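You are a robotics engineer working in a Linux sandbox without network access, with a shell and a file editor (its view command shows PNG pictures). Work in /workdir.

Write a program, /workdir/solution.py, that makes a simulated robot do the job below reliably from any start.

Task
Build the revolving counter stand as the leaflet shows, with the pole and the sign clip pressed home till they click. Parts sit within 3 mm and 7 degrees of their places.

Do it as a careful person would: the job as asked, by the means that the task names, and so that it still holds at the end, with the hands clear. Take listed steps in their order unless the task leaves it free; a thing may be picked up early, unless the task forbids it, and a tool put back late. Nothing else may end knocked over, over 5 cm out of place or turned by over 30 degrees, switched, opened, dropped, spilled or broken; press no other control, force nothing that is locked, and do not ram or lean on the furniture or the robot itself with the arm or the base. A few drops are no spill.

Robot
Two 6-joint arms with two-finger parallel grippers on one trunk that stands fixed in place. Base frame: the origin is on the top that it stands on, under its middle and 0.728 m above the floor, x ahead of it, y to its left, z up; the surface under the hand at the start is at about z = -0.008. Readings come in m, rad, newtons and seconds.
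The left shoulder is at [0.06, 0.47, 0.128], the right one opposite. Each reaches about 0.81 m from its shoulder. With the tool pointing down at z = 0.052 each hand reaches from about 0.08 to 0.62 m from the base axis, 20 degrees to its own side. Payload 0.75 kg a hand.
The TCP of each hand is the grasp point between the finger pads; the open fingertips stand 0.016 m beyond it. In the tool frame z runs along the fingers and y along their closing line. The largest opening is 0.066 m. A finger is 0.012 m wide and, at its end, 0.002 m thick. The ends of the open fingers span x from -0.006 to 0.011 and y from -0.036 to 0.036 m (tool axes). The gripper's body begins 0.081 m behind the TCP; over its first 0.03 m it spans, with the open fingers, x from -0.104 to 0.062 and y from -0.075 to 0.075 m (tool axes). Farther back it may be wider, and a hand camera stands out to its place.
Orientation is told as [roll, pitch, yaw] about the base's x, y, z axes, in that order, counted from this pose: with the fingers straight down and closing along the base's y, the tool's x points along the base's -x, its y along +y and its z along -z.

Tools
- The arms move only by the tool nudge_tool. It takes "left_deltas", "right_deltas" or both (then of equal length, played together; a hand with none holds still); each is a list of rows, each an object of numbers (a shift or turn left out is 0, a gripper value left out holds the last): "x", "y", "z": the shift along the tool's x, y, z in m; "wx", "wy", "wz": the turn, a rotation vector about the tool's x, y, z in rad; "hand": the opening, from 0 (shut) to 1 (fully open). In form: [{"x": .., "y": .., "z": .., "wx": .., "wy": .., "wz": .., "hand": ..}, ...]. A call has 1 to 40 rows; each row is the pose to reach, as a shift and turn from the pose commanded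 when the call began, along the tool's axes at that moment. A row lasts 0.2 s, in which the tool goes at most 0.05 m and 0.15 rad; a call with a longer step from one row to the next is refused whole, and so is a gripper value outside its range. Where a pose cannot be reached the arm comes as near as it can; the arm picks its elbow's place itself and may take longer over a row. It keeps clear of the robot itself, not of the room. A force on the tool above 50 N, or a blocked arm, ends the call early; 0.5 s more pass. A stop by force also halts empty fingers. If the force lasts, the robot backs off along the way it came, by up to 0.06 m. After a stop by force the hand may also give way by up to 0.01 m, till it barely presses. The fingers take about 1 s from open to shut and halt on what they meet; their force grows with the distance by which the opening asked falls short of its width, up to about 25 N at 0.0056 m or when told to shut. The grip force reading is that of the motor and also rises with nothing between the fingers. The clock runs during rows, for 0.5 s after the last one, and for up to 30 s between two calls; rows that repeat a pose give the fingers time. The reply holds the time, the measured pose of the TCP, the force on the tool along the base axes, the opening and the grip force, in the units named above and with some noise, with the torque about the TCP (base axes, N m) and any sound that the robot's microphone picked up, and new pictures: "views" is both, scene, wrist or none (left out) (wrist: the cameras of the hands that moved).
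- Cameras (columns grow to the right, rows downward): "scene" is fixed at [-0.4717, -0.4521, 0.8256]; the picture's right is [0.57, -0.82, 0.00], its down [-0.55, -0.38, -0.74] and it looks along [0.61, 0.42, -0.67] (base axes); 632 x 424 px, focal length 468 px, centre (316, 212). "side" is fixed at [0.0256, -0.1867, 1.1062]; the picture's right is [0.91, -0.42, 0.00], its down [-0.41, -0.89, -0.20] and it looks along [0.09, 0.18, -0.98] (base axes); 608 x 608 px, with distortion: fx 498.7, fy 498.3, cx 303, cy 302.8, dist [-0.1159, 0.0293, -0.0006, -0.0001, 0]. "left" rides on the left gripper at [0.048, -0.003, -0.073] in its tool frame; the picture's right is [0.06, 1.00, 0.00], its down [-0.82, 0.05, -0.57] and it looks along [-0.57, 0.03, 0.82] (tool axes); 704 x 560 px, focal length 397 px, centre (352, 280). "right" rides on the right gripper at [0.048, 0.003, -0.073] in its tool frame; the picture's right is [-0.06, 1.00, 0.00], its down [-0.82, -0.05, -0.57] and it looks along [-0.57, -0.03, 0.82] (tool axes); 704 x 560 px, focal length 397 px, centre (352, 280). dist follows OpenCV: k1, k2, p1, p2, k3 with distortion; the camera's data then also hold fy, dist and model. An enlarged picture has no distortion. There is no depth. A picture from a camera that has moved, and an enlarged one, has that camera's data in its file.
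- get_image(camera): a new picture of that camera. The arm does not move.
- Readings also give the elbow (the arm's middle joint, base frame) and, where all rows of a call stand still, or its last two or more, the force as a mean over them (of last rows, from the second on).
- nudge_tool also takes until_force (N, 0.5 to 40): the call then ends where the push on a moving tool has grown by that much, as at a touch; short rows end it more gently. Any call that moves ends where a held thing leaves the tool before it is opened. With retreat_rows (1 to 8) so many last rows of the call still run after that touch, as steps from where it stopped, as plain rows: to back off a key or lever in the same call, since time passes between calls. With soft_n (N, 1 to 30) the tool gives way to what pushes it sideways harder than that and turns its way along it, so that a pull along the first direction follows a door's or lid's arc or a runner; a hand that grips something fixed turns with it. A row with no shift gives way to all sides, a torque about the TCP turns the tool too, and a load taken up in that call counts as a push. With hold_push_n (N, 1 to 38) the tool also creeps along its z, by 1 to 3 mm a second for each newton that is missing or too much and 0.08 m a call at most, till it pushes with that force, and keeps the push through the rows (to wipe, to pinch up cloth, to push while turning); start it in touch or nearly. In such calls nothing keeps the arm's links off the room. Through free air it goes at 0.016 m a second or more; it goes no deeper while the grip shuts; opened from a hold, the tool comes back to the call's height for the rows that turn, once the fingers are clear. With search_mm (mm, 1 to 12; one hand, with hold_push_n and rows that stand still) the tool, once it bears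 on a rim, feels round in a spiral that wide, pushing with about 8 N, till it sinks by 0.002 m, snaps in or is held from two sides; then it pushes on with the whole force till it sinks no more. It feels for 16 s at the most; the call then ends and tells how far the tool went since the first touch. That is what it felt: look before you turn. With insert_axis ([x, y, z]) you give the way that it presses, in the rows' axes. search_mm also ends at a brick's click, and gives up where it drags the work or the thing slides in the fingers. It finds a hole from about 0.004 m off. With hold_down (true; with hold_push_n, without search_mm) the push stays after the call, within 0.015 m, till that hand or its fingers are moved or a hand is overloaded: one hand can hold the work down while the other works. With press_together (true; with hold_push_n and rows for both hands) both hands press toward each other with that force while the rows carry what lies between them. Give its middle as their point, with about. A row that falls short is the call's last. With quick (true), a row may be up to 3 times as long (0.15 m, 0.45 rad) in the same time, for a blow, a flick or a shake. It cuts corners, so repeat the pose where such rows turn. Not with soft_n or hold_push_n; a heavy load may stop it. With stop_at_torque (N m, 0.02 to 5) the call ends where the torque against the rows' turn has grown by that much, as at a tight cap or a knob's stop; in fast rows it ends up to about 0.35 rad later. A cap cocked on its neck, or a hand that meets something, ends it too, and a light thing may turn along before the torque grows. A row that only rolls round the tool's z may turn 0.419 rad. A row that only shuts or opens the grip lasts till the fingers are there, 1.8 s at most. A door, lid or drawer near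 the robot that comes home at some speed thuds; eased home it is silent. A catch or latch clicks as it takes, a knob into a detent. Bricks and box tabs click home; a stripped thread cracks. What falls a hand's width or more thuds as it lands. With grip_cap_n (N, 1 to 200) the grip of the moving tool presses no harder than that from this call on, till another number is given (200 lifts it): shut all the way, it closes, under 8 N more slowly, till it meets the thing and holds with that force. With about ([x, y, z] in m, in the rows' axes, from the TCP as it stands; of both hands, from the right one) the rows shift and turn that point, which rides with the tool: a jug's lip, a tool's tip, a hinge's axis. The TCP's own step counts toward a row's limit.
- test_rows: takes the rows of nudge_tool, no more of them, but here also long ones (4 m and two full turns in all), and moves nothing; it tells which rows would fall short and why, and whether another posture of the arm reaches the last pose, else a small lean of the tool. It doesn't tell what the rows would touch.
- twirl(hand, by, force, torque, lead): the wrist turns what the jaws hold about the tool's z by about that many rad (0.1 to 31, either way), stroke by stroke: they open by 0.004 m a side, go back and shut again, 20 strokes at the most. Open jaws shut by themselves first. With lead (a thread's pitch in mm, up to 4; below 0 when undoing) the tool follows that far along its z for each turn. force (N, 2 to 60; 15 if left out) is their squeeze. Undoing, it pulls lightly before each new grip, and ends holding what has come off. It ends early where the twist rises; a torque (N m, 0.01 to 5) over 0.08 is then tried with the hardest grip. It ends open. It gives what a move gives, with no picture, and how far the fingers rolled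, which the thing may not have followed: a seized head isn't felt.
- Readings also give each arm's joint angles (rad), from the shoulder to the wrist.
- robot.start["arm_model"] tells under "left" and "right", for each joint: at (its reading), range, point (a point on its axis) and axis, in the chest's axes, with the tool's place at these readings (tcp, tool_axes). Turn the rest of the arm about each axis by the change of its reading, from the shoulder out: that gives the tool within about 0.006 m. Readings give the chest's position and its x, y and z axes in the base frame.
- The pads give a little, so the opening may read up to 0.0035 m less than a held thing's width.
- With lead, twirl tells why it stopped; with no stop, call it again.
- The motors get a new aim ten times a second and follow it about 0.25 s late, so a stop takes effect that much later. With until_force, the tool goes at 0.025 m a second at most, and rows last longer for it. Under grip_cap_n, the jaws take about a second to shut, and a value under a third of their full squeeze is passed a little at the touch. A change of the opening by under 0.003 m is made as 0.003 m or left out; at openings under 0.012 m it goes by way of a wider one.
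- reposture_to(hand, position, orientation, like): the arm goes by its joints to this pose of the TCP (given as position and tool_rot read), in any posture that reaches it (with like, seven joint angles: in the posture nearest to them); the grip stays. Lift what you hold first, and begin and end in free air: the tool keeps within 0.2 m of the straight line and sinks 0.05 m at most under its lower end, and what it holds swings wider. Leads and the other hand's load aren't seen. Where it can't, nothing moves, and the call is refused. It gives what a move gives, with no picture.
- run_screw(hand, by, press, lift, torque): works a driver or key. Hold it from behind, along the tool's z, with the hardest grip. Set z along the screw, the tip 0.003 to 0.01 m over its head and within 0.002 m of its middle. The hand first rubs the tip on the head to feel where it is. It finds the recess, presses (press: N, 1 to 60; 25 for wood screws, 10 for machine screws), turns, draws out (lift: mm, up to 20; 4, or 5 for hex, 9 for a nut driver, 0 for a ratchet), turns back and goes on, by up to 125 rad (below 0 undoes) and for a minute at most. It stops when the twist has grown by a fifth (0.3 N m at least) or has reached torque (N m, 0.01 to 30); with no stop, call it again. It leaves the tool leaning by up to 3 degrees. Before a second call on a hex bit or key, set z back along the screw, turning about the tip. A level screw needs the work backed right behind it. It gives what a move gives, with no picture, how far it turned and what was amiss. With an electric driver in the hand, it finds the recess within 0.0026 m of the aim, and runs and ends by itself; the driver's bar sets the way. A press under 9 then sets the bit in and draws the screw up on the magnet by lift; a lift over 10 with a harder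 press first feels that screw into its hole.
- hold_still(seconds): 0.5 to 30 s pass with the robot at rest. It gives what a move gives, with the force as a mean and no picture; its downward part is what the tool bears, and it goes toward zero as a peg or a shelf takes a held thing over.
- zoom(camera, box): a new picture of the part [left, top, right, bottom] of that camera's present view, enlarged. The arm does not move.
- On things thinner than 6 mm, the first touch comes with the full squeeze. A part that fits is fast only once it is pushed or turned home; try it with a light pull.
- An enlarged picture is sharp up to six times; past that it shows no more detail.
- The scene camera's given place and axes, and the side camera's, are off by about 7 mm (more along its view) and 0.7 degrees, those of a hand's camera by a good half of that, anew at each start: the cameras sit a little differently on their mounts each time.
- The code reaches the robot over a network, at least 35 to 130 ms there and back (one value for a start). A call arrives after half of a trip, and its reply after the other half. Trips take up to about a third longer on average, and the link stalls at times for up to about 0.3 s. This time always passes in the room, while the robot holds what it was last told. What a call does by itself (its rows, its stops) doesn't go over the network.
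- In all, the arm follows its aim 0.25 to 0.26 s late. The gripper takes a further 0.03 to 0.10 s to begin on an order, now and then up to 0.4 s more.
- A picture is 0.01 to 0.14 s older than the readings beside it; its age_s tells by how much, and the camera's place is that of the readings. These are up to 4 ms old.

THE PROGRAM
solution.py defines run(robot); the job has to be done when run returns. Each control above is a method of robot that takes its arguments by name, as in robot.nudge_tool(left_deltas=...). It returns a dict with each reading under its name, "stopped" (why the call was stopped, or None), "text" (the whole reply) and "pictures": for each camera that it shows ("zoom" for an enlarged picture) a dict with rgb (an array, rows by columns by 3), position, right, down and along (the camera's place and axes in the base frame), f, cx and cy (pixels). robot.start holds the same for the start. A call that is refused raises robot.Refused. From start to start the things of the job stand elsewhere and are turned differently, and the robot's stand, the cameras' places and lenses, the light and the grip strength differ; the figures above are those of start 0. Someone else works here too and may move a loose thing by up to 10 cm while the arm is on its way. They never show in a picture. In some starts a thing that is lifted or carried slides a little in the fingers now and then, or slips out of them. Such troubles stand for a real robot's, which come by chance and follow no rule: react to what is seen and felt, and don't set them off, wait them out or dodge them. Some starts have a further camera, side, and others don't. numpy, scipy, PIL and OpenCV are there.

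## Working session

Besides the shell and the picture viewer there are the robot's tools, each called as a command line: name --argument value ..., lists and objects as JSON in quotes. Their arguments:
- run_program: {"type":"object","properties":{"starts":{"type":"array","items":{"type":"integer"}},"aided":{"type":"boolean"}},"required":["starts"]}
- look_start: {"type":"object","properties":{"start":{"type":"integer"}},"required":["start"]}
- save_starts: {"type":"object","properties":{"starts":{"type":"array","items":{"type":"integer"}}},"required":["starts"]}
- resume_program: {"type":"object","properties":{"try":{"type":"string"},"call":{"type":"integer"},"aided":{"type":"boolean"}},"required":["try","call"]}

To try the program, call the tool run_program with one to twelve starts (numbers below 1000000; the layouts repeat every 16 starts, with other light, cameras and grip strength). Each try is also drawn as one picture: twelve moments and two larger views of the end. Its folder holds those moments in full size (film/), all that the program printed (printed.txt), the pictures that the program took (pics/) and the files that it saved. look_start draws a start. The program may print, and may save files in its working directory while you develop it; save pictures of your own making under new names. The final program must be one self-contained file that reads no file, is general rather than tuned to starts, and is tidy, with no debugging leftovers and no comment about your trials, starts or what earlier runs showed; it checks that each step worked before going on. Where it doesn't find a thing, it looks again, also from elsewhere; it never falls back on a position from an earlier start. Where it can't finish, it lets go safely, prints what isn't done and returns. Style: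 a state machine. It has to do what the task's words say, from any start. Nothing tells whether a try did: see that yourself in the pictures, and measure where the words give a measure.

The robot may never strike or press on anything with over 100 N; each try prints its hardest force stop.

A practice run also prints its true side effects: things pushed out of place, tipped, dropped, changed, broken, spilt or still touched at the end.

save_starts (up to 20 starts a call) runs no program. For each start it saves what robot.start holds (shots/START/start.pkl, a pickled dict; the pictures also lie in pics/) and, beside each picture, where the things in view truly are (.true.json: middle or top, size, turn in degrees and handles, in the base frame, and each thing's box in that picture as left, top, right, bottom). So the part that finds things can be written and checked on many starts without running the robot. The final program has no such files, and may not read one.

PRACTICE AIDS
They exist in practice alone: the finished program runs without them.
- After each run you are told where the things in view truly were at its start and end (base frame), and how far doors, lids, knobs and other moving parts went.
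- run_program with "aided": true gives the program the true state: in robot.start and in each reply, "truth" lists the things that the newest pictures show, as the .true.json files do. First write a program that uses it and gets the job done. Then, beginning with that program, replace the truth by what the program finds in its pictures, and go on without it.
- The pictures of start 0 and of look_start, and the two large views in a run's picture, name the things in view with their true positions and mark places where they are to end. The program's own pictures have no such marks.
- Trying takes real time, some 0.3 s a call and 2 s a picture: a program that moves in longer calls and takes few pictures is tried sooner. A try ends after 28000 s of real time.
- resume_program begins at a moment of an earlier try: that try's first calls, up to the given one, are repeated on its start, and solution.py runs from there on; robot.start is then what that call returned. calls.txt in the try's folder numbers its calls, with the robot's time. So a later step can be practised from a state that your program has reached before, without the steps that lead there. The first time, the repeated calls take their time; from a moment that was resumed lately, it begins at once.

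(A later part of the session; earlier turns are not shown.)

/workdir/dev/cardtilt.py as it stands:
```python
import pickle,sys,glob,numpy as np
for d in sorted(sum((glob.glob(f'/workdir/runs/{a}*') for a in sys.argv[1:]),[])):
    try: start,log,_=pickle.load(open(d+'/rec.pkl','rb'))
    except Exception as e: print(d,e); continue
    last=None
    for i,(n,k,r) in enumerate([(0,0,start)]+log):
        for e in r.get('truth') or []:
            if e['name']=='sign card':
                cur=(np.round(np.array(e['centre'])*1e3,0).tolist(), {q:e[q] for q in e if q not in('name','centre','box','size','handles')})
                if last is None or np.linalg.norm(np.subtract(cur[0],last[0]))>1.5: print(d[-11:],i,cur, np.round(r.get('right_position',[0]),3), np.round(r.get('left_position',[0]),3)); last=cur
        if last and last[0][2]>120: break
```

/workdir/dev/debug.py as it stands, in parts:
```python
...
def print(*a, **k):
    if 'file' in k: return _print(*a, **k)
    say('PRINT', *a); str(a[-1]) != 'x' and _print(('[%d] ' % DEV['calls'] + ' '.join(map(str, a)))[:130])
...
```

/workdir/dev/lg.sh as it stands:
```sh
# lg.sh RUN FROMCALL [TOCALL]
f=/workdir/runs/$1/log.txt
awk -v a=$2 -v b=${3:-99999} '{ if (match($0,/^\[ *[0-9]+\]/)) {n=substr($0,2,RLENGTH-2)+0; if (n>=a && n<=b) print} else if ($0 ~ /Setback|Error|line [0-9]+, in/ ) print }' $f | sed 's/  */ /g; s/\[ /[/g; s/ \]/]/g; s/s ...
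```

```bash
cd /workdir/runs/029_start111; ls; ls pics | head -80 | tr '\n' ' '; ls pics | wc -l; sed -n 60,100p calls.txt | tr '\n' ';'; cat pics/$(ls pics | grep json | sed -n 20p) | head -30; cat /workdir/dev/replay.py
```

```text
calls.txt
film
film.png
pics
printed.txt
solution.py
000_left.json 000_left.png 000_right.json 000_right.png 000_scene.json 000_scene.png 000_side.json 000_side.png 009_right.json 009_right.png 012_right.json 012_right.png 015_right.json 015_right.png 018_right.json 018_right.png 021_right.json 021_right.png 025_left.json 025_left.png 027_left.json 027_left.png 030_left.json 030_left.png 033_left.json 033_left.png 035_left.json 035_left.png 039_right.json 039_right.png 043_left.json 043_left.png 045_left.json 045_left.png 050_left.json 050_left.png 053_left.json 053_left.png 055_zoom.json 055_zoom.png 056_zoom.json 056_zoom.png 059_zoom.json 059_zoom.png 060_zoom.json 060_zoom.png 080_zoom.json 080_zoom.png 081_zoom.json 081_zoom.png 085_left.json 085_left.png 087_left.json 087_left.png 092_left.json 092_left.png 095_left.json 095_left.png 097_left.json 097_left.png 100_left.json 100_left.png 102_left.json 102_left.png 106_right.json 106_right.png 108_right.json 108_right.png 111_right.json 111_right.png 113_right.json 113_right.png 116_right.json 116_right.png 119_left.json 119_left.png 122_left.json 122_left.png 124_left.json 124_left.png 534
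60 101.7 s nudge_tool;61 103.1 s nudge_tool;62 104.9 s nudge_tool;63 104.9 s zoom;64 105.0 s zoom;65 110.4 s nudge_tool;66 113.8 s nudge_tool;67 113.9 s get_image;68 115.4 s nudge_tool;69 115.5 s get_image;70 116.7 s nudge_tool;71 118.2 s nudge_tool;72 121.4 s nudge_tool;73 121.5 s get_image;74 123.6 s nudge_tool;75 123.7 s get_image;76 128.0 s nudge_tool;77 128.1 s get_image;78 133.9 s nudge_tool;79 134.0 s get_image;80 137.7 s nudge_tool;81 137.8 s get_image;82 140.6 s nudge_tool;83 142.6 s nudge_tool;84 142.7 s get_image;85 145.9 s nudge_tool;86 146.0 s get_image;87 150.6 s nudge_tool;88 150.7 s get_image;89 156.6 s nudge_tool;90 156.7 s get_image;91 161.2 s nudge_tool;92 161.3 s get_image;93 164.0 s nudge_tool;94 166.6 s nudge_tool;95 166.7 s get_image;96 170.4 s nudge_tool;97 170.4 s get_image;98 173.6 s nudge_tool;99 173.6 s get_image;100 176.8 s nudge_tool;{"position": [0.149, 0.1163, 0.3413], "right": [0.9255, 0.3784, -0.0133], "down": [0.3031, -0.7194, 0.6249], "along": [0.2269, -0.5825, -0.7806], "f": 768.1, "cx": 355.9, "cy": 541.5, "age_s": 0.05}"""replay.py RUN : feed recorded replies to the current solution.py (pictures and moves in recorded order)"""
import sys,os,pickle,cv2,glob
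rec=glob.glob(f'/workdir/runs/{sys.argv[1]}*/rec.pkl')[0]
start,log,_=pickle.load(open(rec,'rb'))
out='/workdir/dev/rp/'+sys.argv[1]; os.makedirs(out,exist_ok=True); os.chdir(out)
for f in glob.glob('*.jpg'): os.remove(f)
class Fake:
    Refused=ValueError
    def __init__(s): s.start=start; s.i=0
    def __getattr__(s,name):
        def call(**kw):
            if s.i>=min(len(log),int(os.environ.get("N",99999))): raise EOFError('end of record')
            n,k,r=log[s.i]; s.i+=1
            assert (n in('zoom','get_image'))==(name in('zoom','get_image')),(s.i,n,name)
            r=dict(r); P={a:{**p,'rgb':cv2.imread(os.path.dirname(rec)+'/'+p['rgb'])[...,::-1].copy()} for a,p in r['pictures'].items()}
            if P: p=list(P.values())[0]; P={'zoom':p,'left':p,'right':p}
            r['pictures']=P; return r
        return call
g={}; exec(compile(open('/workdir/solution.py').read(),'solution.py','exec'),g); g['DEV']['replay']=True; g['run'](Fake())
```

View /workdir/runs/029_start111/film.png

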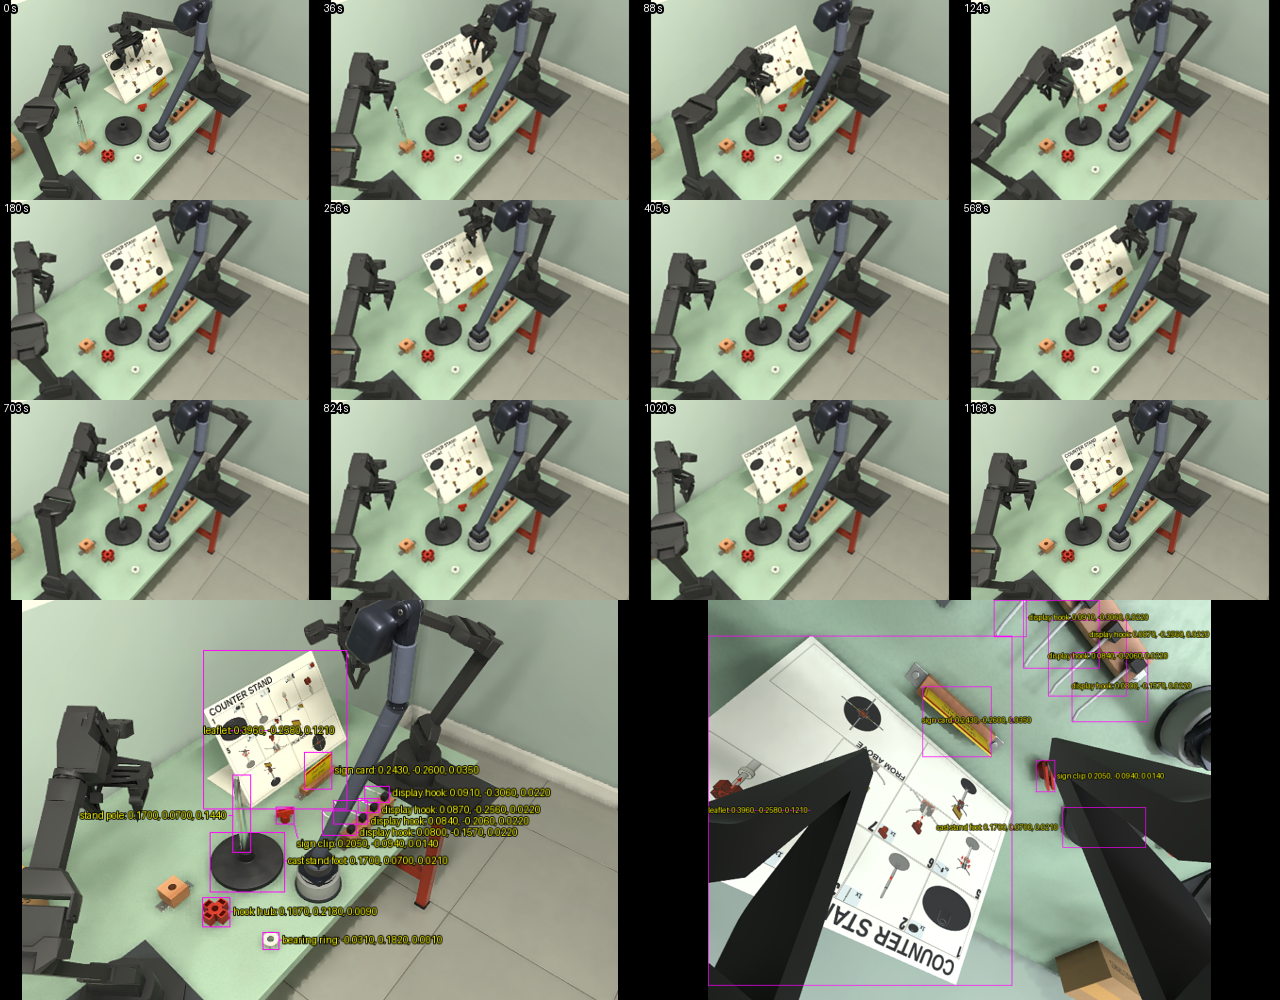

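```bash
cd /workdir/dev; python3 build.py; cd ../runs/029_start111/pics; python3 /workdir/dev/mont.py /workdir/dev/m.png 3 0.7 092_left.png 095_left.png 097_left.png 100_left.png 102_left.png 119_left.png; cat /workdir/dev/src/s55_arm.py
```

```text
2123 lines


# ---------------------------------------------------------------- driving a soft arm

FULL_OPENING = 0.066
SLIP = np.array([2.6, 4.0, 4.5, 7.5, 6.0, 4.5]) * 1e-3
SCATTER = np.array([1.2, 2.0, 2.0, 2.0, 2.2, 2.0]) * 1e-3
STIFFNESS = np.array([270.0, 270.0, 230.0, 70.0, 110.0, 35.0])
PLAY = np.array([1.0, 1.2, 1.2, 2.0, 2.0, 2.5]) * 1e-3


class Setback(Exception):
    """A step did not work out."""


class Link:
    """The robot's controls, with refusals turned into setbacks.

    clicked: whether something was heard to click
    synchronised: the arms whose commanded pose is known; a stop changes that of both
    """

    def __init__(self, robot):
        self.robot, self.start, self.clicked, self.synchronised = robot, robot.start, False, set()

    def call(self, control, **arguments):
        try:
            reply = getattr(self.robot, control)(**arguments)
        except self.robot.Refused as refusal:
            raise Setback(f"{control} was refused: {refusal}") from None
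        self.clicked |= any(sound in str(reply.get("heard")) for sound in ("click", "snap"))
        if reply.get("stopped"):
            self.synchronised.clear()
        return reply


class Arm:
    """One arm. Postures are the links' true angles: the motors' readings plus errors that the filter learns."""

    def __init__(self, link, side, belief):
        self.link, self.side, self.belief, self.chain = link, side, belief, Chain(link.start, side)
        self.slot, self.terms = belief.enrol(self, 18), np.zeros((3, 6))
        belief.reset(self.slot, np.diag(np.r_[np.full(6, 1.8 * DEG), np.array([0, 1.5, 1.5, 12, 12, 0]) * 1e-3,
                                              PLAY] ** 2))
        self.motors = self.command = self.held = self.kind = None
        self.learned = np.zeros((3, 6))
        self.read(link.start)
        self.camera = Camera(self)

    # the arm as a member of the filter

    def errors(self, q):
        return self.terms[0] + self.terms[1] * self.chain.weight_torque(q) + self.terms[2]

    def correct(self, change):
        self.terms = self.terms + change.reshape(3, 6)

    @property
    def posture(self):
        return self.motors + self.errors(self.motors)

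    @property
    def pose(self):
        return self.chain.pose(self.posture)

    def motion(self, point):
        slope, jacobian = np.zeros((6, len(self.belief.cov))), self.chain.jacobian(self.posture, point)
        slope[:, self.slot] = np.hstack([jacobian, jacobian * self.chain.weight_torque(self.motors), jacobian])
        return slope

    def loosen(self, times, kept=1.0):
        """Allow for new errors of the joints, and forget a share of the old ones."""
        play, cov = slice(self.slot.stop - 6, self.slot.stop), self.belief.cov
        self.terms = self.terms * [[1], [1], [kept]]
        cov[play, :] *= kept
        cov[:, play] *= kept
        cov[play, play] += np.diag(PLAY * times) ** 2

    def read(self, reply):
        """Take in a reply: the coarse joint readings are refined by the finer reading of the tool's pose."""
        side = self.side
        q = np.array(reply[side + "_joint angles"])[self.chain.slots] * self.chain.signs
        told = frame(Rotation.from_euler("xyz", reply[side + "_tool_rot"]).as_matrix() @ TOOL_DOWN,
                     reply[side + "_position"])
        pose, trust = self.chain.pose(q), np.array([5, 5, 5, 0.5, 0.5, 0.5]) ** 2
        jacobian = self.chain.jacobian(q, pose[:3, 3])
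        q = q + np.linalg.solve(jacobian.T * trust @ jacobian + np.eye(6), jacobian.T * trust @ gap(told, pose))
        if self.motors is not None:
            kept = np.exp(-np.abs(q - self.motors).sum() / 1.5)
            self.loosen(np.sqrt(1 - kept ** 2), kept)
        self.motors, self.opening = q, reply[side + "_width"]
        self.force = np.array(reply[side + "_contact_force"])

    # moving

    def lag(self, q, way):
        """How far a motor's aim must lead for it to come to rest at q, moving the given way (or not at all)."""
        torque = self.chain.weight_torque(q)
        sag = np.array([0, -2.86, -1.47, -7.5, -2.6, 0]) * torque
        friction = np.array([2.9, 7.55, 6.24, 2.6, 5.4, 3.7]) + np.array([0, 1.37, 0.4, 0, 0, 0]) * np.abs(torque)
        return (sag + way * friction) * 1e-3 + self.learned[way.astype(int), np.arange(6)]

    def synchronise(self):
        """Give the motors an aim that is known, right where the arm stands."""
        command = self.motors + self.lag(self.motors, np.zeros(6))
        pose, like = self.chain.pose(command), np.zeros(7)
        like[self.chain.slots] = command * self.chain.signs
        turn = Rotation.from_matrix(pose[:3, :3] @ TOOL_DOWN).as_euler("xyz")
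        self.read(self.link.call("reposture_to", hand=self.side, position=pose[:3, 3].tolist(),
                                 orientation=turn.tolist(), like=like.tolist()))
        self.command = command
        self.link.synchronised.add(self)

    def send(self, commands, opening=None):
        """Play aims for the motors, one a row, with rows put in where a step would be too long."""
        queue = []
        for before, after in zip([self.command] + list(commands), commands):
            step = gap(self.chain.pose(after), self.chain.pose(before))
            count = int(max(np.linalg.norm(step[:3]) / 0.045, np.linalg.norm(step[3:]) / 0.135)) + 1
            queue += list(np.linspace(before, after, count + 1)[1:])
        while queue:
            origin, rows = inv(self.chain.pose(self.command)), []
            while queue and len(rows) < 40:
                step = gap(origin @ self.chain.pose(queue[0]), np.eye(4))
                if np.linalg.norm(step[3:]) > 2.8:
                    break
                rows.append(dict(zip(("x", "y", "z", "wx", "wy", "wz"), step.tolist())))
                if opening is not None:
                    rows[-1]["hand"] = min(opening / FULL_OPENING, 1.0)
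                last = queue.pop(0)
            reply = self.link.call("nudge_tool", **{self.side + "_deltas": rows})
            self.read(reply)
            self.command = last
            if reply["stopped"] or "out of reach" in reply["text"] or np.abs(last - self.motors).max() > 0.5:
                self.command = self.motors
                self.link.synchronised.discard(self)
                if "now the measured one" not in reply["text"]:
                    self.synchronise()
                raise Setback(f"the {self.side} arm was {reply['stopped'] or 'short of its aim'}")

    def learn(self, way, before):
        rest = self.command - self.motors - self.lag(self.motors, way)
        stuck = np.abs(self.motors - before) < 1.2e-3
        change = np.clip(np.where(stuck, way * 1e-3, 0.3 * rest), -2e-3, 2e-3) * np.abs(way)
        self.learned[way.astype(int), np.arange(6)] += change
        self.learned[1:] = np.clip(self.learned[1:], -8e-3, 8e-3)
        self.learned[0] = self.learned[1:].mean(0)

    def follow(self, postures, opening=None, free=True):
        """Go through postures, one a row, leading each joint by its friction."""
        before = anchor = self.motors
        way, commands = np.zeros(6), []
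        for posture in postures:
            q = posture - self.errors(posture - self.terms[0])
            going = (np.abs(q - anchor) > 0.6 * SLIP) | ((q - anchor) * way > 0)
            way, anchor = np.where(going, np.sign(q - anchor), way), np.where(going, q, anchor)
            commands.append(anchor + self.lag(q, way))
        self.send(commands, opening)
        if free:
            self.learn(way * (np.abs(anchor - before) > 3 * SLIP), before)

    def travel(self, corners, opening=None, pace=0.032):
        """Go through postures along straight lines in the joints, easing in and out."""
        if self not in self.link.synchronised:
            self.synchronise()
        corners = [self.posture] + list(corners)
        dense = np.vstack([np.linspace(a, b, 25)[:-1] for a, b in zip(corners, corners[1:])] + [corners[-1]])
        steps = np.diff(dense, axis=0)
        axes, _, _, tcp = self.chain.links(dense)
        turns = np.linalg.norm(np.diff(axes[5], axis=0), axis=(1, 2)) / np.sqrt(2)
        effort = np.max([np.linalg.norm(np.diff(tcp, axis=0), axis=1) / pace, turns / 0.12,
                         np.abs(steps).max(1) / 0.16], 0)
        clock = np.r_[0, np.cumsum(effort + 1e-9)]
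        count = int(clock[-1]) + 3
        rate = np.minimum(np.minimum(np.arange(count) + 1, count - np.arange(count)), 3)
        times = np.cumsum(rate) / rate.sum() * clock[-1]
        self.follow(np.array([np.interp(times, clock, column) for column in dense.T]).T, opening)

    def reach(self, poses, near=None):
        """The postures within the joints' stops that come nearest to tool poses in a row."""
        return np.clip(self.chain.solve_path(poses, near), self.chain.low + self.terms[0] + 0.03,
                       self.chain.high + self.terms[0] - 0.03)

    def glide(self, goal, pace=0.012, free=True):
        """Take the tool to a pose along a straight line."""
        start = self.pose
        step = gap(goal, start)
        count = int(max(np.linalg.norm(step[:3]) / pace, np.linalg.norm(step[3:]) / 0.1)) + 1
        poses = [stepped(start, step * k / count) for k in range(1, count + 1)]
        self.follow(self.reach(poses, self.posture), free=free)

    def miss(self, goal, point):
        """The step that a point on the tool, and the tool's turn, still have to make."""
        pose = self.pose
        return np.r_[apply(goal, point) - apply(pose, point), rotvec(goal[:3, :3] @ pose[:3, :3].T)]

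    def nudge(self, goal, point, tolerance, push=0.0, free=True):
        """One small step toward a pose. Joints break loose in jumps, so only those move that are worth the risk."""
        q, where = self.motors, apply(self.pose, point)
        jacobian = self.chain.jacobian(self.posture, where)
        scaled, miss = tolerance @ jacobian, tolerance @ self.miss(goal, point)
        best, lowest = None, np.inf
        for code in range(1, 64):
            chosen = np.array([code >> k & 1 for k in range(6)], bool)
            step, loose = np.zeros(6), chosen.copy()
            while loose.any():
                step[loose] = 0
                step[loose] = np.linalg.solve(scaled[:, loose].T @ scaled[:, loose] + 900 * np.eye(loose.sum()),
                                              scaled[:, loose].T @ (miss - scaled @ step))
                k = np.argmin(np.where(loose, np.abs(step) / SLIP, np.inf))
                if abs(step[k]) >= SLIP[k]:
                    break
                step[k], loose[k] = np.copysign(SLIP[k], step[k]), False
            cost = np.sum((miss - scaled @ step) ** 2) + 0.5 * np.sum((scaled * SCATTER * chosen) ** 2)
            if cost < lowest:
                best, lowest = step, cost
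        load = jacobian[:3].T @ (-EZ * push) / STIFFNESS
        way = np.sign(np.where((best == 0) & (np.abs(load) > SLIP), load, best))
        self.send([q + best + self.lag(q + best, way) + load])
        if free:
            self.learn(way, q)

    def settle(self, goal, point, tolerance, tries=8):
        """Nudge until the pose is met within the tolerances, which widen a little with each try."""
        for k in range(tries):
            if np.abs(tolerance @ self.miss(goal, point)).max() < 1 + 0.6 * k / tries:
                return
            self.nudge(goal, point, tolerance)

    def fingers(self, opening):
        self.send([self.command], opening)
```

View /workdir/dev/m.png

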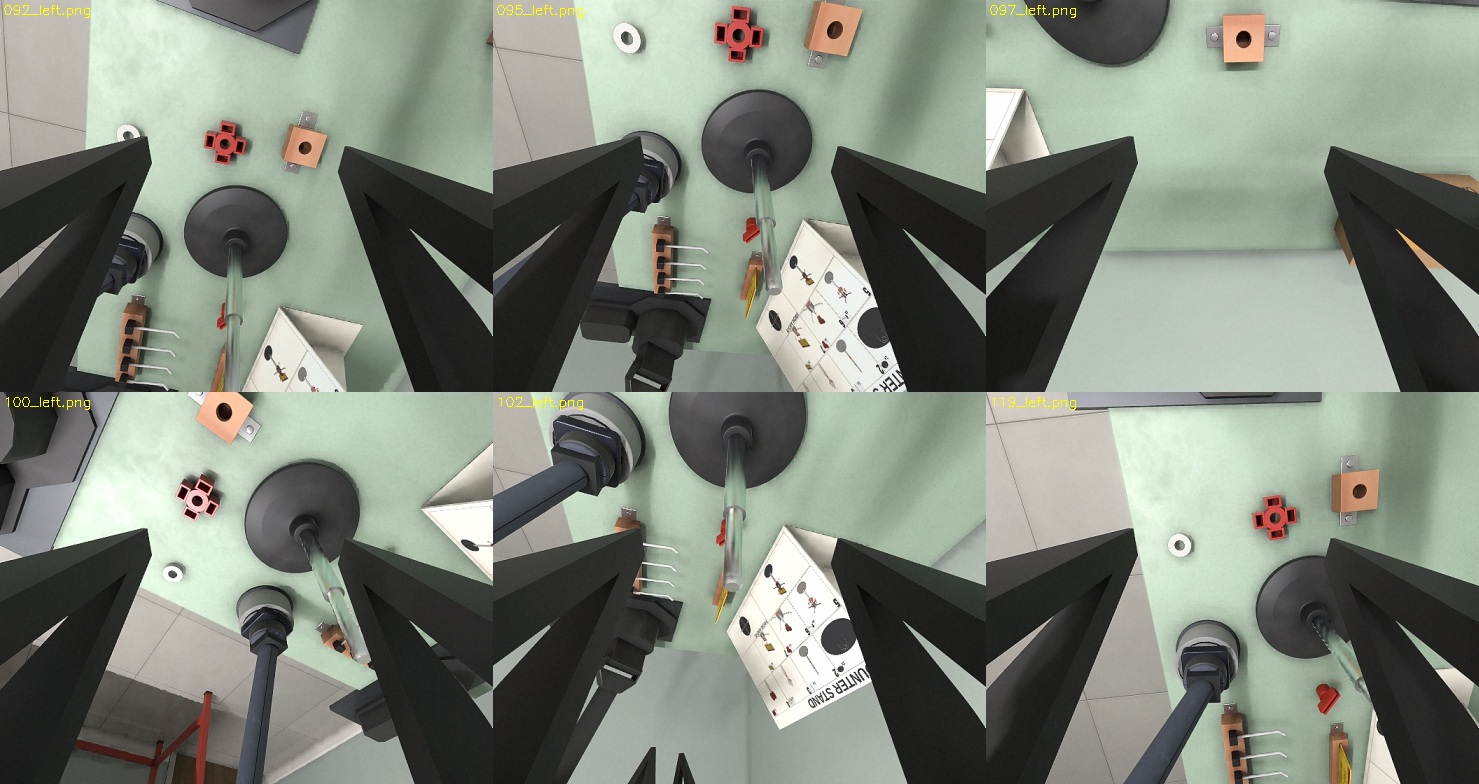

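run_program --starts '[111,104,106]' --aided true

```text
start 111: the program ran to its end; ended at 430 s after 349 calls; force stops 0; side effects: none; picture: runs/030_start111/film.png
truly, at the start (base frame, m): cast stand foot middle [0.17, 0.07, 0.021], turned -76.0 degrees; bearing ring middle [0.003, 0.133, 0.001], turned -78.0 degrees; hook hub middle [0.107, 0.218, 0.009], turned -83.0 degrees; display hook middle [0.08, -0.157, 0.022], turned 4.0 degrees; display hook middle [0.084, -0.206, 0.022], turned 4.0 degrees; display hook middle [0.087, -0.256, 0.022], turned 4.0 degrees; display hook middle [0.091, -0.306, 0.022], turned 4.0 degrees; sign card middle [0.243, -0.26, 0.035], turned -86.0 degrees; stand pole middle [0.217, 0.249, 0.131], turned -86.0 degrees; sign clip middle [0.205, -0.094, 0.014], turned -119.0 degrees; leaflet middle [0.396, -0.258, 0.121], turned -89.0 degrees
truly, at the end (base frame, m): cast stand foot middle [0.17, 0.07, 0.021], turned -76.0 degrees; bearing ring middle [0.169, 0.07, 0.197], turned -137.0 degrees; hook hub middle [0.169, 0.07, 0.217], turned 163.0 degrees; display hook middle [0.106, 0.089, 0.23], turned 163.0 degrees; display hook middle [0.188, 0.133, 0.23], turned 73.0 degrees; display hook middle [0.232, 0.052, 0.23], turned -17.0 degrees; display hook middle [0.151, 0.007, 0.23], turned -107.0 degrees; sign card middle [0.169, 0.07, 0.316], turned -107.0 degrees; stand pole middle [0.17, 0.07, 0.144], turned -108.0 degrees; sign clip middle [0.17, 0.07, 0.277], turned -106.0 degrees; leaflet middle [0.396, -0.258, 0.121], turned -89.0 degrees
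[349] The stand is built.

start 104: the program ran to its end; ended at 462 s after 353 calls; force stops 0; side effects: none; picture: runs/030_start104/film.png
truly, at the start (base frame, m): cast stand foot middle [0.181, 0.032, 0.025], turned -77.0 degrees; bearing ring middle [0.091, 0.199, 0.005], turned -94.0 degrees; hook hub middle [-0.007, 0.277, 0.012], turned -28.0 degrees; display hook middle [0.116, -0.152, 0.025], turned 6.0 degrees; display hook middle [0.121, -0.202, 0.025], turned 6.0 degrees; display hook middle [0.126, -0.252, 0.025], turned 6.0 degrees; display hook middle [0.132, -0.302, 0.025], turned 6.0 degrees; sign card middle [0.281, -0.251, 0.038], turned -84.0 degrees; stand pole middle [0.24, 0.258, 0.135], turned -84.0 degrees; sign clip middle [0.224, -0.152, 0.018], turned -97.0 degrees; leaflet middle [0.471, -0.281, 0.136], turned -79.0 degrees
truly, at the end (base frame, m): cast stand foot middle [0.181, 0.032, 0.025], turned -77.0 degrees; bearing ring middle [0.181, 0.032, 0.202], turned -170.0 degrees; hook hub middle [0.18, 0.031, 0.222], turned 162.0 degrees; display hook middle [0.117, 0.052, 0.236], turned 162.0 degrees; display hook middle [0.201, 0.094, 0.236], turned 72.0 degrees; display hook middle [0.244, 0.011, 0.236], turned -18.0 degrees; display hook middle [0.16, -0.032, 0.236], turned -108.0 degrees; sign card middle [0.181, 0.031, 0.322], turned -109.0 degrees; stand pole middle [0.181, 0.032, 0.149], turned -103.0 degrees; sign clip middle [0.181, 0.032, 0.283], turned -109.0 degrees; leaflet middle [0.471, -0.281, 0.136], turned -79.0 degrees
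[353] The stand is built.

start 106: the program ran to its end; ended at 1554 s after 1025 calls; force stops 0; side effects: none; picture: runs/030_start106/film.png
truly, at the start (base frame, m): cast stand foot middle [0.165, -0.008, 0.02], turned -98.0 degrees; bearing ring middle [0.181, 0.207, 0.002], turned -72.0 degrees; hook hub middle [0.193, 0.329, 0.008], turned -93.0 degrees; display hook middle [0.08, -0.175, 0.02], turned -2.0 degrees; display hook middle [0.078, -0.22, 0.02], turned -2.0 degrees; display hook middle [0.076, -0.265, 0.02], turned -2.0 degrees; display hook middle [0.075, -0.311, 0.02], turned -2.0 degrees; sign card middle [0.234, -0.289, 0.032], turned -92.0 degrees; stand pole middle [0.265, 0.22, 0.119], turned -92.0 degrees; sign clip middle [0.222, -0.157, 0.014], turned -95.0 degrees; leaflet middle [0.465, -0.31, 0.137], turned -107.0 degrees
truly, at the end (base frame, m): cast stand foot middle [0.168, 0.004, 0.02], turned -98.0 degrees; bearing ring middle [0.168, 0.004, 0.179], turned 147.0 degrees; hook hub middle [0.168, 0.003, 0.197], turned -16.0 degrees; display hook middle [0.111, 0.02, 0.21], turned 162.0 degrees; display hook middle [0.184, 0.06, 0.209], turned 74.0 degrees; display hook middle [0.225, -0.013, 0.209], turned -15.0 degrees; display hook middle [0.151, -0.054, 0.209], turned -106.0 degrees; sign card middle [0.246, -0.268, 0.014], turned -87.0 degrees; stand pole middle [0.168, 0.004, 0.131], turned -119.0 degrees; sign clip middle [0.168, 0.004, 0.251], turned -108.0 degrees; leaflet middle [0.465, -0.31, 0.137], turned -107.0 degrees
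[349] Setback: the sign card is not seen in the hand
[352] Setback: the sign card is not seen in the hand
[355] Setback: the sign card is not seen in the hand
[358] Setback: the sign card is not seen in the hand
[361] Setback: the sign card is not seen in the hand
[503] Setback: the sign card is not where it was
[1024] The sign card is not to be found.
[1025] Not fitted: sign card
```

```bash
cd /workdir/dev; bash lg.sh 030_start106 322 366 | cut -c1-170; python3 cardtilt.py 030_start106 | cut -c1-200
```

```text
[322] nudge to [0. -0.7 -3.] [-0.3 0. -0.5] h 1.3 F [3. 12. 15.]
[323] nudge 2.5 to [-0.2 -0.9 -4.] [-0.5 0.1 -0.4] h 1.2 F [2. 9. 22.]
[324] nudge 5.0 to [-0.3 -0.7 -3.8] [-0.5 0.1 0.] h 1.0 F [2. 11. 24.]
[325] v104 r sign clip 0.80 n 159 sur 0.4 moved [-0. 0. 0.1] [-0. 0. -0.] off [-1.3 2.6 0.1]
[325] == press sign clip
[326] nudge 8 to [-0.1 -0.2 -1.9] [-0.5 0.1 0.1] h 1.0 F [2. 14. 26.]
[327] nudge 14 to [0. 0.3 -2.2] [-0.5 0.1 0.1] h 1.1 F [-1. -7. 10.]
[328] HEARD snap
[328] nudge 20 to [-0.4 0.1 -1.1] [-0.6 0.1 -0.] h 0.2 F [5. 25. 43.]
[328] == release sign clip
[330] fingers 28.3 -> 28.2
[331] glide miss [1.9 10. -41.9] [-7.1 1.5 -0.] F [0.8 2.6 -7.4]
[331] == check sign clip
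[333] v106 l hub 0.68 n 153 sur 2.2 moved [5.9 8. -5.6] [-0.4 1.2 -1.] off [-2.9 -0.3 0.3]
[333] NOT SEEN hub 2 of 3 [0.2 0.68 0.68] max 0.68
[333] v106 l bearing ring REJECTED 0.44 merit 0.44 n 30/89
[333] NOT SEEN bearing ring 2 of 3 [0. 0.37 0.44] max 0.44
[333] v106 l pole 0.52 n 39 sur 3.0 moved [4.4 2.5 1.9] [-1.1 0.2 2.] off [-11. -12.6 1.]
[333] NOT SEEN pole 2 of 3 [0. 0.42 0.52] max 0.52
[333] v105 r sign clip 0.80 n 83 sur 1.5 moved [-9.4 1.7 4.8] [-0.5 -0.1 -0.] off [-2.9 -1.9 0.3]
[333] v106 l sign clip 0.86 n 187 sur 1.9 moved [6.8 7.7 -7.1] [0.5 1.1 -0.9] off [-3. 0.3 0.9]
[333] TRIAL sign clip 2 of 3 [0.55 0.83 0.83] max 0.83
[333] == choose_hand sign card
[334] == approach sign card
[336] v107 r sign card 0.87 n 76 sur 1.8 moved [1.5 0.2 0.8] [-0.9 -0.1 0.1] off [0.9 2.6 1.1]
[336] == grasp sign card
[337] glide miss [-7.5 -28.6 -5.8] [-6.3 1.6 -0.3] F [1.1 -2.5 7.9]
[338] v108 r sign card 0.88 n 38 sur 1.7 moved [-0.7 0.1 1.6] [-0.2 -0.1 0.1] off [1.4 3.9 0.5]
[339] glide miss [-9.2 -29.7 -10.7] [-6.3 2.8 0.2] F [0.2 -1. 5.5]
[344] settle 5 from [-9.2 -29.7 -10.7] to [-9.8 -27.7 -5.6] [-11. 6.5 0.6]
[345] fingers 0.0 -> 2.2
[345] == lift sign card
[346] glide miss [-6.5 -22.2 -8.9] [-6.1 1.3 -0.] F [0.5 3.1 -12.7]
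[347] v109 r sign card 0.49 n 132 sur 1.8 moved [-0.7 0.4 -0.2] [-0.4 -0.2 0.6] off [2. 12.2 -0.9]
[347] == carry sign card
[349] v110 r sign card REJECTED 0.33 merit 0.33 n 42/50
[349] NOT SEEN sign card 0 of 1 [0.33] max 0.33
[349] PRINT Setback: the sign card is not seen in the hand
[349] == recover sign card
[350] fingers 0.0 -> 1.1
[350] == lift sign card
[351] glide miss [0.7 8.5 -28.7] [-5.4 0.9 0.4] F [0.2 -0.6 -5.8]
[352] v111 r sign card REJECTED 0.61 merit 0.45 n 147/147
[352] NOT SEEN sign card 0 of 1 [0.61] max 0.61
[352] PRINT Setback: the sign card is not seen in the hand
[352] == recover sign card
[353] fingers 0.0 -> 1.1
[353] == lift sign card
[354] glide miss [0.7 11.3 -27.7] [-5. 1. -0.] F [-1.7 2.2 -7.1]
[355] v112 r sign card REJECTED 0.63 merit 0.33 n 133/164
[355] NOT SEEN sign card 0 of 1 [0.63] max 0.63
[355] PRINT Setback: the sign card is not seen in the hand
[355] == recover sign card
[356] fingers 0.0 -> 1.1
[356] == lift sign card
[357] glide miss [0.7 16.8 -29.9] [-4.9 1.3 0.4] F [0.1 1.9 -8.7]
[358] v113 r sign card REJECTED 0.68 merit 0.45 n 125/154
[358] NOT SEEN sign card 0 of 1 [0.68] max 0.68
[358] PRINT Setback: the sign card is not seen in the hand
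[358] == recover sign card
[359] fingers 0.0 -> 1.1
[359] == lift sign card
[360] glide miss [0.2 19.1 -25.5] [-5. 1.2 0.6] F [2.5 1.8 -7.1]
[361] v114 r sign card REJECTED 0.61 merit 0.45 n 126/158
[361] NOT SEEN sign card 0 of 1 [0.61] max 0.61
[361] PRINT Setback: the sign card is not seen in the hand
[361] == recover sign card
[362] fingers 0.0 -> 1.1
[362] == put_back sign card
[363] glide miss [2.8 21.3 -23.9] [-4.6 1.2 0.2] F [-0.4 2.9 -3.]
[363] == set_down sign card
[365] v115 r sign card 0.48 n 50 sur 3.5 moved [6. -0.3 -2.5] [0.1 -12.5 -1.] off [1.6 1.8 -6.1]
30_start106 0 ([234.0, -289.0, 32.0], {'yaw': -92.0, 'tilt': 3, 'foot_top_z': [0.001, 0.063]}) [ 0.33  -0.132  0.276] [0.318 0.158 0.288]
30_start106 339 ([238.0, -289.0, 32.0], {'yaw': -92.0, 'tilt': 3, 'foot_top_z': [0.001, 0.063]}) [ 0.236 -0.297  0.05 ] [0.182 0.317 0.345]
30_start106 345 ([236.0, -288.0, 32.0], {'yaw': -92.0, 'tilt': 2, 'foot_top_z': [0.001, 0.064]}) [ 0.228 -0.299  0.043] [0.182 0.317 0.345]
30_start106 346 ([242.0, -275.0, 93.0], {'yaw': -96.0, 'tilt': 23, 'foot_top_z': [0.045, 0.14]}) [ 0.235 -0.278  0.099] [0.182 0.317 0.345]
30_start106 348 ([164.0, -18.0, 374.0], {'yaw': -107.0, 'tilt': 21, 'foot_top_z': [0.326, 0.421]}) [ 0.162 -0.021  0.381] [0.182 0.317 0.345]
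```

View /workdir/runs/030_start106/film.png

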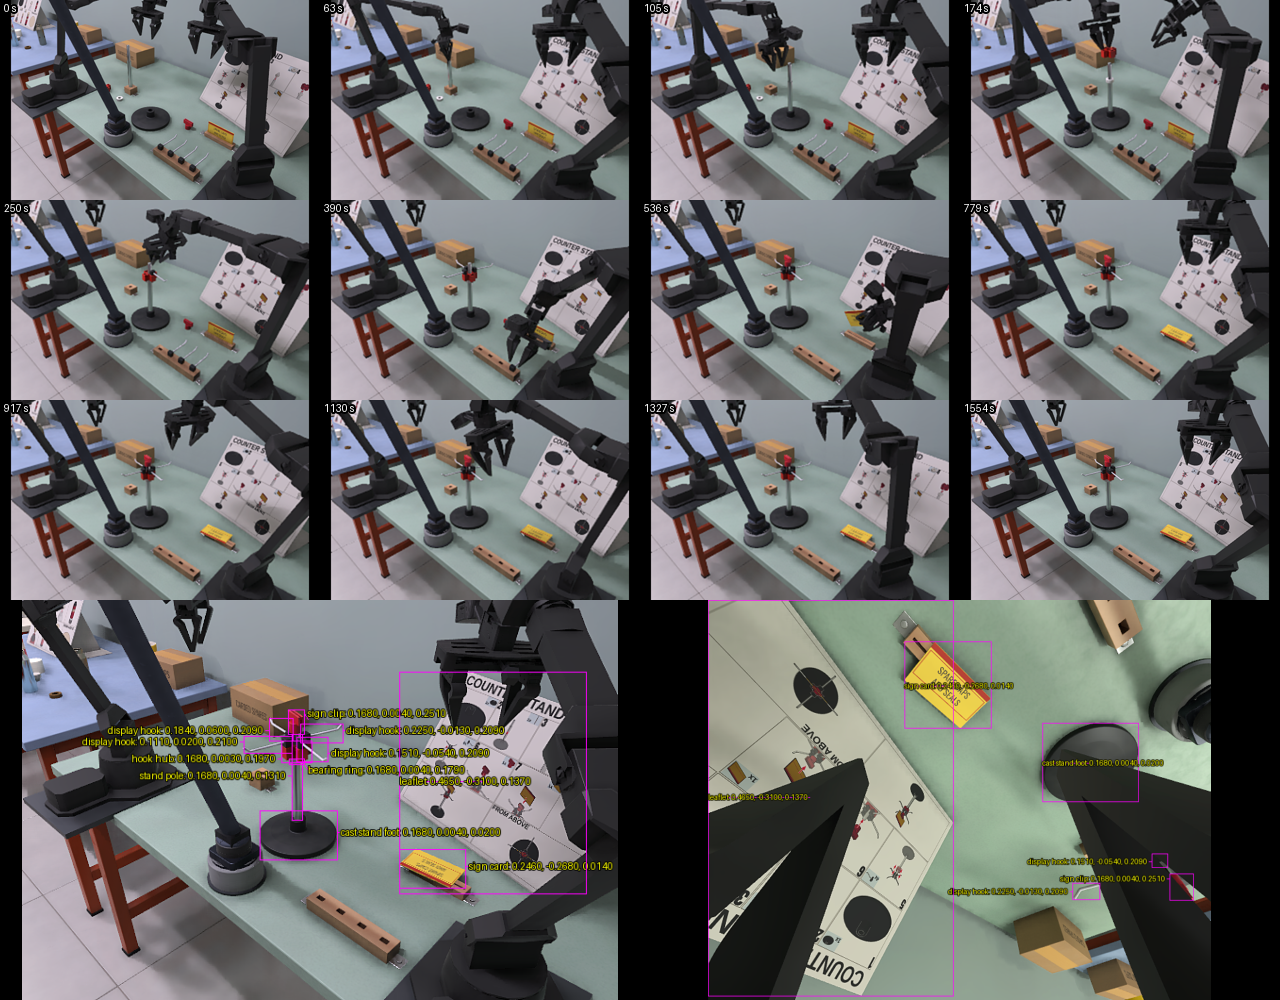

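```bash
cd /workdir/dev; python3 - <<'E'
import pickle,numpy as np
start,log,moves=pickle.load(open('/workdir/runs/030_start106/rec.pkl','rb'))
for i in range(325,336):
    n,k,r=log[i-1]
    if n!='nudge_tool': continue
    side=list(k)[0][:-7]
    print(i,side,len(list(k.values())[0]),{a:round(b,4) for a,b in list(k.values())[0][-1].items()})
    print('   ',r['right_position'],r['right_tool_rot'],r['right_joint angles'],r['right_contact_force'],r['right_wrist_torque'],r['right_width'],r['stopped'])
    print('   ',[l[:300] for l in r['text'].splitlines() if not l.startswith(('time','left_','right_','chest'))])
E
bash lg.sh 030_start106 295 322 | cut -c1-150
```

```text
326 right 1 {'x': 0.0032, 'y': -0.0002, 'z': 0.0017, 'wx': 0.0044, 'wy': 0.0141, 'wz': -0.0019}
    [0.1664, -0.0075, 0.2734] [-0.026, -0.434, 1.26] [1.377, 0.115, 0.0, 1.339, -0.079, 1.262, 0.129] [2.3, 14.5, 26.3] [-0.34, 0.21, 0.03] 0.0092 None
    ["right joints allow a turn about the tool's z of: [2.793, -3.142]"]
327 right 1 {'x': -0.0017, 'y': 0.0005, 'z': 0.0023, 'wx': 0.0006, 'wy': 0.0093, 'wz': 0.0023}
    [0.1663, -0.0079, 0.2735] [-0.026, -0.433, 1.26] [1.377, 0.113, 0.0, 1.339, -0.079, 1.264, 0.129] [-0.9, -6.9, 10.4] [0.57, 0.07, 0.07] 0.0092 None
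    ["right joints allow a turn about the tool's z of: [2.793, -3.142]"]
328 right 1 {'x': 0.0105, 'y': 0.0, 'z': 0.0135, 'wx': 0.0036, 'wy': 0.0412, 'wz': -0.0029}
    [0.1665, -0.008, 0.2726] [-0.026, -0.437, 1.262] [1.375, 0.112, 0.0, 1.346, -0.079, 1.255, 0.127] [5.4, 24.6, 43.4] [-0.4, 0.11, -0.09] 0.0092 None
    ["right joints allow a turn about the tool's z of: [2.793, -3.142]", 'heard: snap']
329 right 2 {'x': -0.018, 'y': -0.0018, 'z': -0.0414, 'wx': -0.0118, 'wy': -0.1281, 'wz': 0.0053}
    [0.1673, -0.003, 0.2746] [-0.023, -0.466, 1.262] [1.375, 0.11, 0.0, 1.349, -0.079, 1.223, 0.129] [1.5, 17.5, -13.6] [-0.44, 0.01, -0.07] 0.0092 None
    ["right joints allow a turn about the tool's z of: [2.793, -3.142]"]
330 right 1 {'x': 0.0, 'y': 0.0, 'z': 0.0, 'wx': 0.0, 'wy': 0.0, 'wz': 0.0, 'hand': np.float64(0.4281)}
    [0.167, -0.0077, 0.302] [-0.016, -0.529, 1.258] [1.375, 0.065, 0.0, 1.335, -0.079, 1.218, 0.127] [-1.1, 2.4, -6.1] [-0.28, 0.02, -0.08] 0.0282 None
    ["right joints allow a turn about the tool's z of: [2.793, -3.142]"]
331 right 6 {'x': -0.0148, 'y': -0.0024, 'z': -0.094, 'wx': -0.0131, 'wy': -0.1126, 'wz': 0.0117}
    [0.1587, -0.0414, 0.3942] [0.003, -0.656, 1.246] [1.381, -0.049, 0.0, 1.201, -0.08, 1.34, 0.126] [0.8, 2.6, -7.4] [0.33, -0.16, 0.0] 0.0282 None
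    ["right joints allow a turn about the tool's z of: [2.793, -3.142]"]
334 left 10 {'x': 0.0695, 'y': 0.1755, 'z': -0.0924, 'wx': -0.0122, 'wy': 0.7228, 'wz': -0.1609, 'hand': 1.0}
    [0.1586, -0.0416, 0.3946] [0.004, -0.656, 1.245] [1.381, -0.049, 0.0, 1.199, -0.08, 1.34, 0.126] [1.3, 1.8, -8.6] [0.31, -0.14, 0.0] 0.0282 None
    ["left joints allow a turn about the tool's z of: [2.967, -3.142]"]
335 right 22 {'x': 0.4015, 'y': -0.1652, 'z': 0.09, 'wx': -0.1587, 'wy': -0.2453, 'wz': -0.2535, 'hand': np.float64(0.399)}
    [0.2303, -0.3369, 0.0855] [-0.117, -0.928, 1.635] [-0.169, -0.312, 0.0, 2.744, 1.066, 1.154, -2.44] [1.0, -0.9, 8.3] [0.15, 0.17, 0.28] 0.0252 None
    ["right joints allow a turn about the tool's z of: [3.316, -0.524]"]
[295] glide miss [1.1 0.6 3.2] [0.2 -0.1 -0.1] F [1. 1.4 -8.7]
[295] == check hook
[297] v094 r hub 0.86 n 108 sur 1.3 moved [-0. 0.4 0.6] [0.6 0. 1.2] off [-1.4 3.7 -0.1]
[297] v095 l hub 0.93 n 101 sur 1.1 moved [-0.1 -0.1 0.] [1.1 0. 0.9] off [-1.2 3.2 -0.]
[297] v094 r pole 0.76 n 77 sur 0.7 moved [0.2 -0.4 -0.2] [0.1 0. -0.1] off [-2. 3.2 1.]
[297] v095 l pole 0.69 n 75 sur 0.3 moved [-0.1 0.1 0.] [-0. -0. 0.] off [-1.9 3.3 1.]
[297] v094 r hook 0.73 n 71 sur 1.7 moved [0.5 -0.2 -0.4] [0.5 -0.4 -0.6] off [-1.6 3.2 1.8]
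[297] v095 l hook 0.82 n 93 sur 2.0 moved [-0.3 -0. 0.2] [-2.1 1.5 1.2] off [-1.5 3.2 0.4]
[297] == choose_hand sign clip
[298] == approach sign clip
[300] v096 r sign clip 0.76 n 185 sur 2.0 moved [-0.1 -1. 0.4] [0.4 -0. 1.1] off [-0.2 2.7 -0.4]
[300] == grasp sign clip
[301] glide miss [0.6 -0.8 0.5] [-0.2 0.3 -0.2] F [0.8 0.4 6.3]
[302] v097 r sign clip 0.83 n 182 sur 2.1 moved [0.2 -0.2 1.] [-0. 0.1 0.2] off [0.3 2.9 -0.7]
[303] glide miss [-0.2 -0.2 -0.9] [-0.2 0. -0.1] F [-4. -9.1 3.8]
[303] settle 0 from [-0.2 -0.2 -0.9] to [-0.2 -0.2 -0.9] [-0.2 0. -0.1]
[304] fingers 0.0 -> 9.2
[304] == lift sign clip
[305] glide miss [1.4 1.3 1.6] [0.4 -0.3 -0.3] F [0.4 0.8 -10.5]
[306] v098 r sign clip 0.84 n 158 sur 0.8 moved [-0.2 0.2 -0.1] [-0.3 0. 0.1] off [-0.6 2.8 -0.1]
[306] == carry sign clip
[308] v099 r sign clip 0.82 n 159 sur 0.6 moved [0. -0. -0.1] [0. 0. -0.1] off [-1.7 2.8 -0.3]
[311] v101 l hub 0.90 n 101 sur 1.1 moved [0.2 -1.1 0.1] [0.2 0. -0.] off [-1.3 2.2 0.]
[311] v100 r pole 0.70 n 62 sur 1.1 moved [-0.2 -1.2 -0.4] [0.1 -0. -0.1] off [-1.7 2.2 1.]
[311] v101 l pole 0.83 n 65 sur 0.6 moved [-0.1 0.4 0.1] [-0.1 -0. 0.1] off [-1.7 2.2 1.1]
[311] v100 r sign clip 0.81 n 160 sur 1.0 moved [0.2 -0. -0.3] [0. 0.1 -0.1] off [-2.1 2.8 -0.5]
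[311] v101 l sign clip 0.88 n 126 sur 1.4 moved [-1.2 -0.1 -0.1] [0.1 -0.1 -0.] off [-1.7 2.4 0.2]
[312] glide miss [0.1 -0.3 -0.8] [0.4 -0.4 0.1] F [4. 18.3 9.8]
[312] == enter sign clip
[314] v102 r hub 0.85 n 43 sur 0.3 moved [-0. 0.1 0.1] [-0. -0. 0.] off [-1.1 2.2 -0.]
[314] v103 l hub 0.94 n 96 sur 0.3 moved [0.1 -0.1 0.] [0. -0. -0.] off [-1.1 2.2 -0.1]
[314] v102 r pole 0.68 n 22 sur 0.4 moved [-0. -0.1 0.] [0. 0. -0.] off [-1.6 2.3 1.]
[314] v103 l pole 0.81 n 65 sur 0.5 moved [0. 0.2 -0.] [-0. -0. 0.] off [-1.6 2.4 1.1]
[314] v102 r sign clip 0.82 n 160 sur 0.4 moved [0. 0. -0.1] [-0. -0. -0.] off [-1.6 2. -0.1]
[314] v103 l sign clip 0.89 n 125 sur 0.7 moved [-0. -0.1 0.3] [-0. -0. -0.1] off [-1.6 1.9 -0.2]
[316] settle 2 from [0.2 0.2 -5.8] to [0.4 -0.9 -1.] [0.5 -0.4 -0.4]
[317] nudge to [0.3 -0.3 -1.2] [0.3 -0.2 -0.3] h 16.1 F [5. 19. 10.]
[318] nudge to [0.5 -0.3 -0.3] [0.3 -0.1 -0.6] h 12.4 F [2. 20. 9.]
[319] nudge to [0.4 -0.1 -1.2] [0.3 0.1 -1.1] h 9.5 F [3. 19. 9.]
[320] nudge to [0.4 -0.3 -0.2] [0.2 -0. -0.8] h 6.1 F [4. 18. 9.]
[320] == lower sign clip
[321] nudge to [0.4 0. -0.1] [0.1 -0.1 -0.6] h 2.3 F [4. 19. 8.]
[322] nudge to [0. -0.7 -3.] [-0.3 0. -0.5] h 1.3 F [3. 12. 15.]
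```

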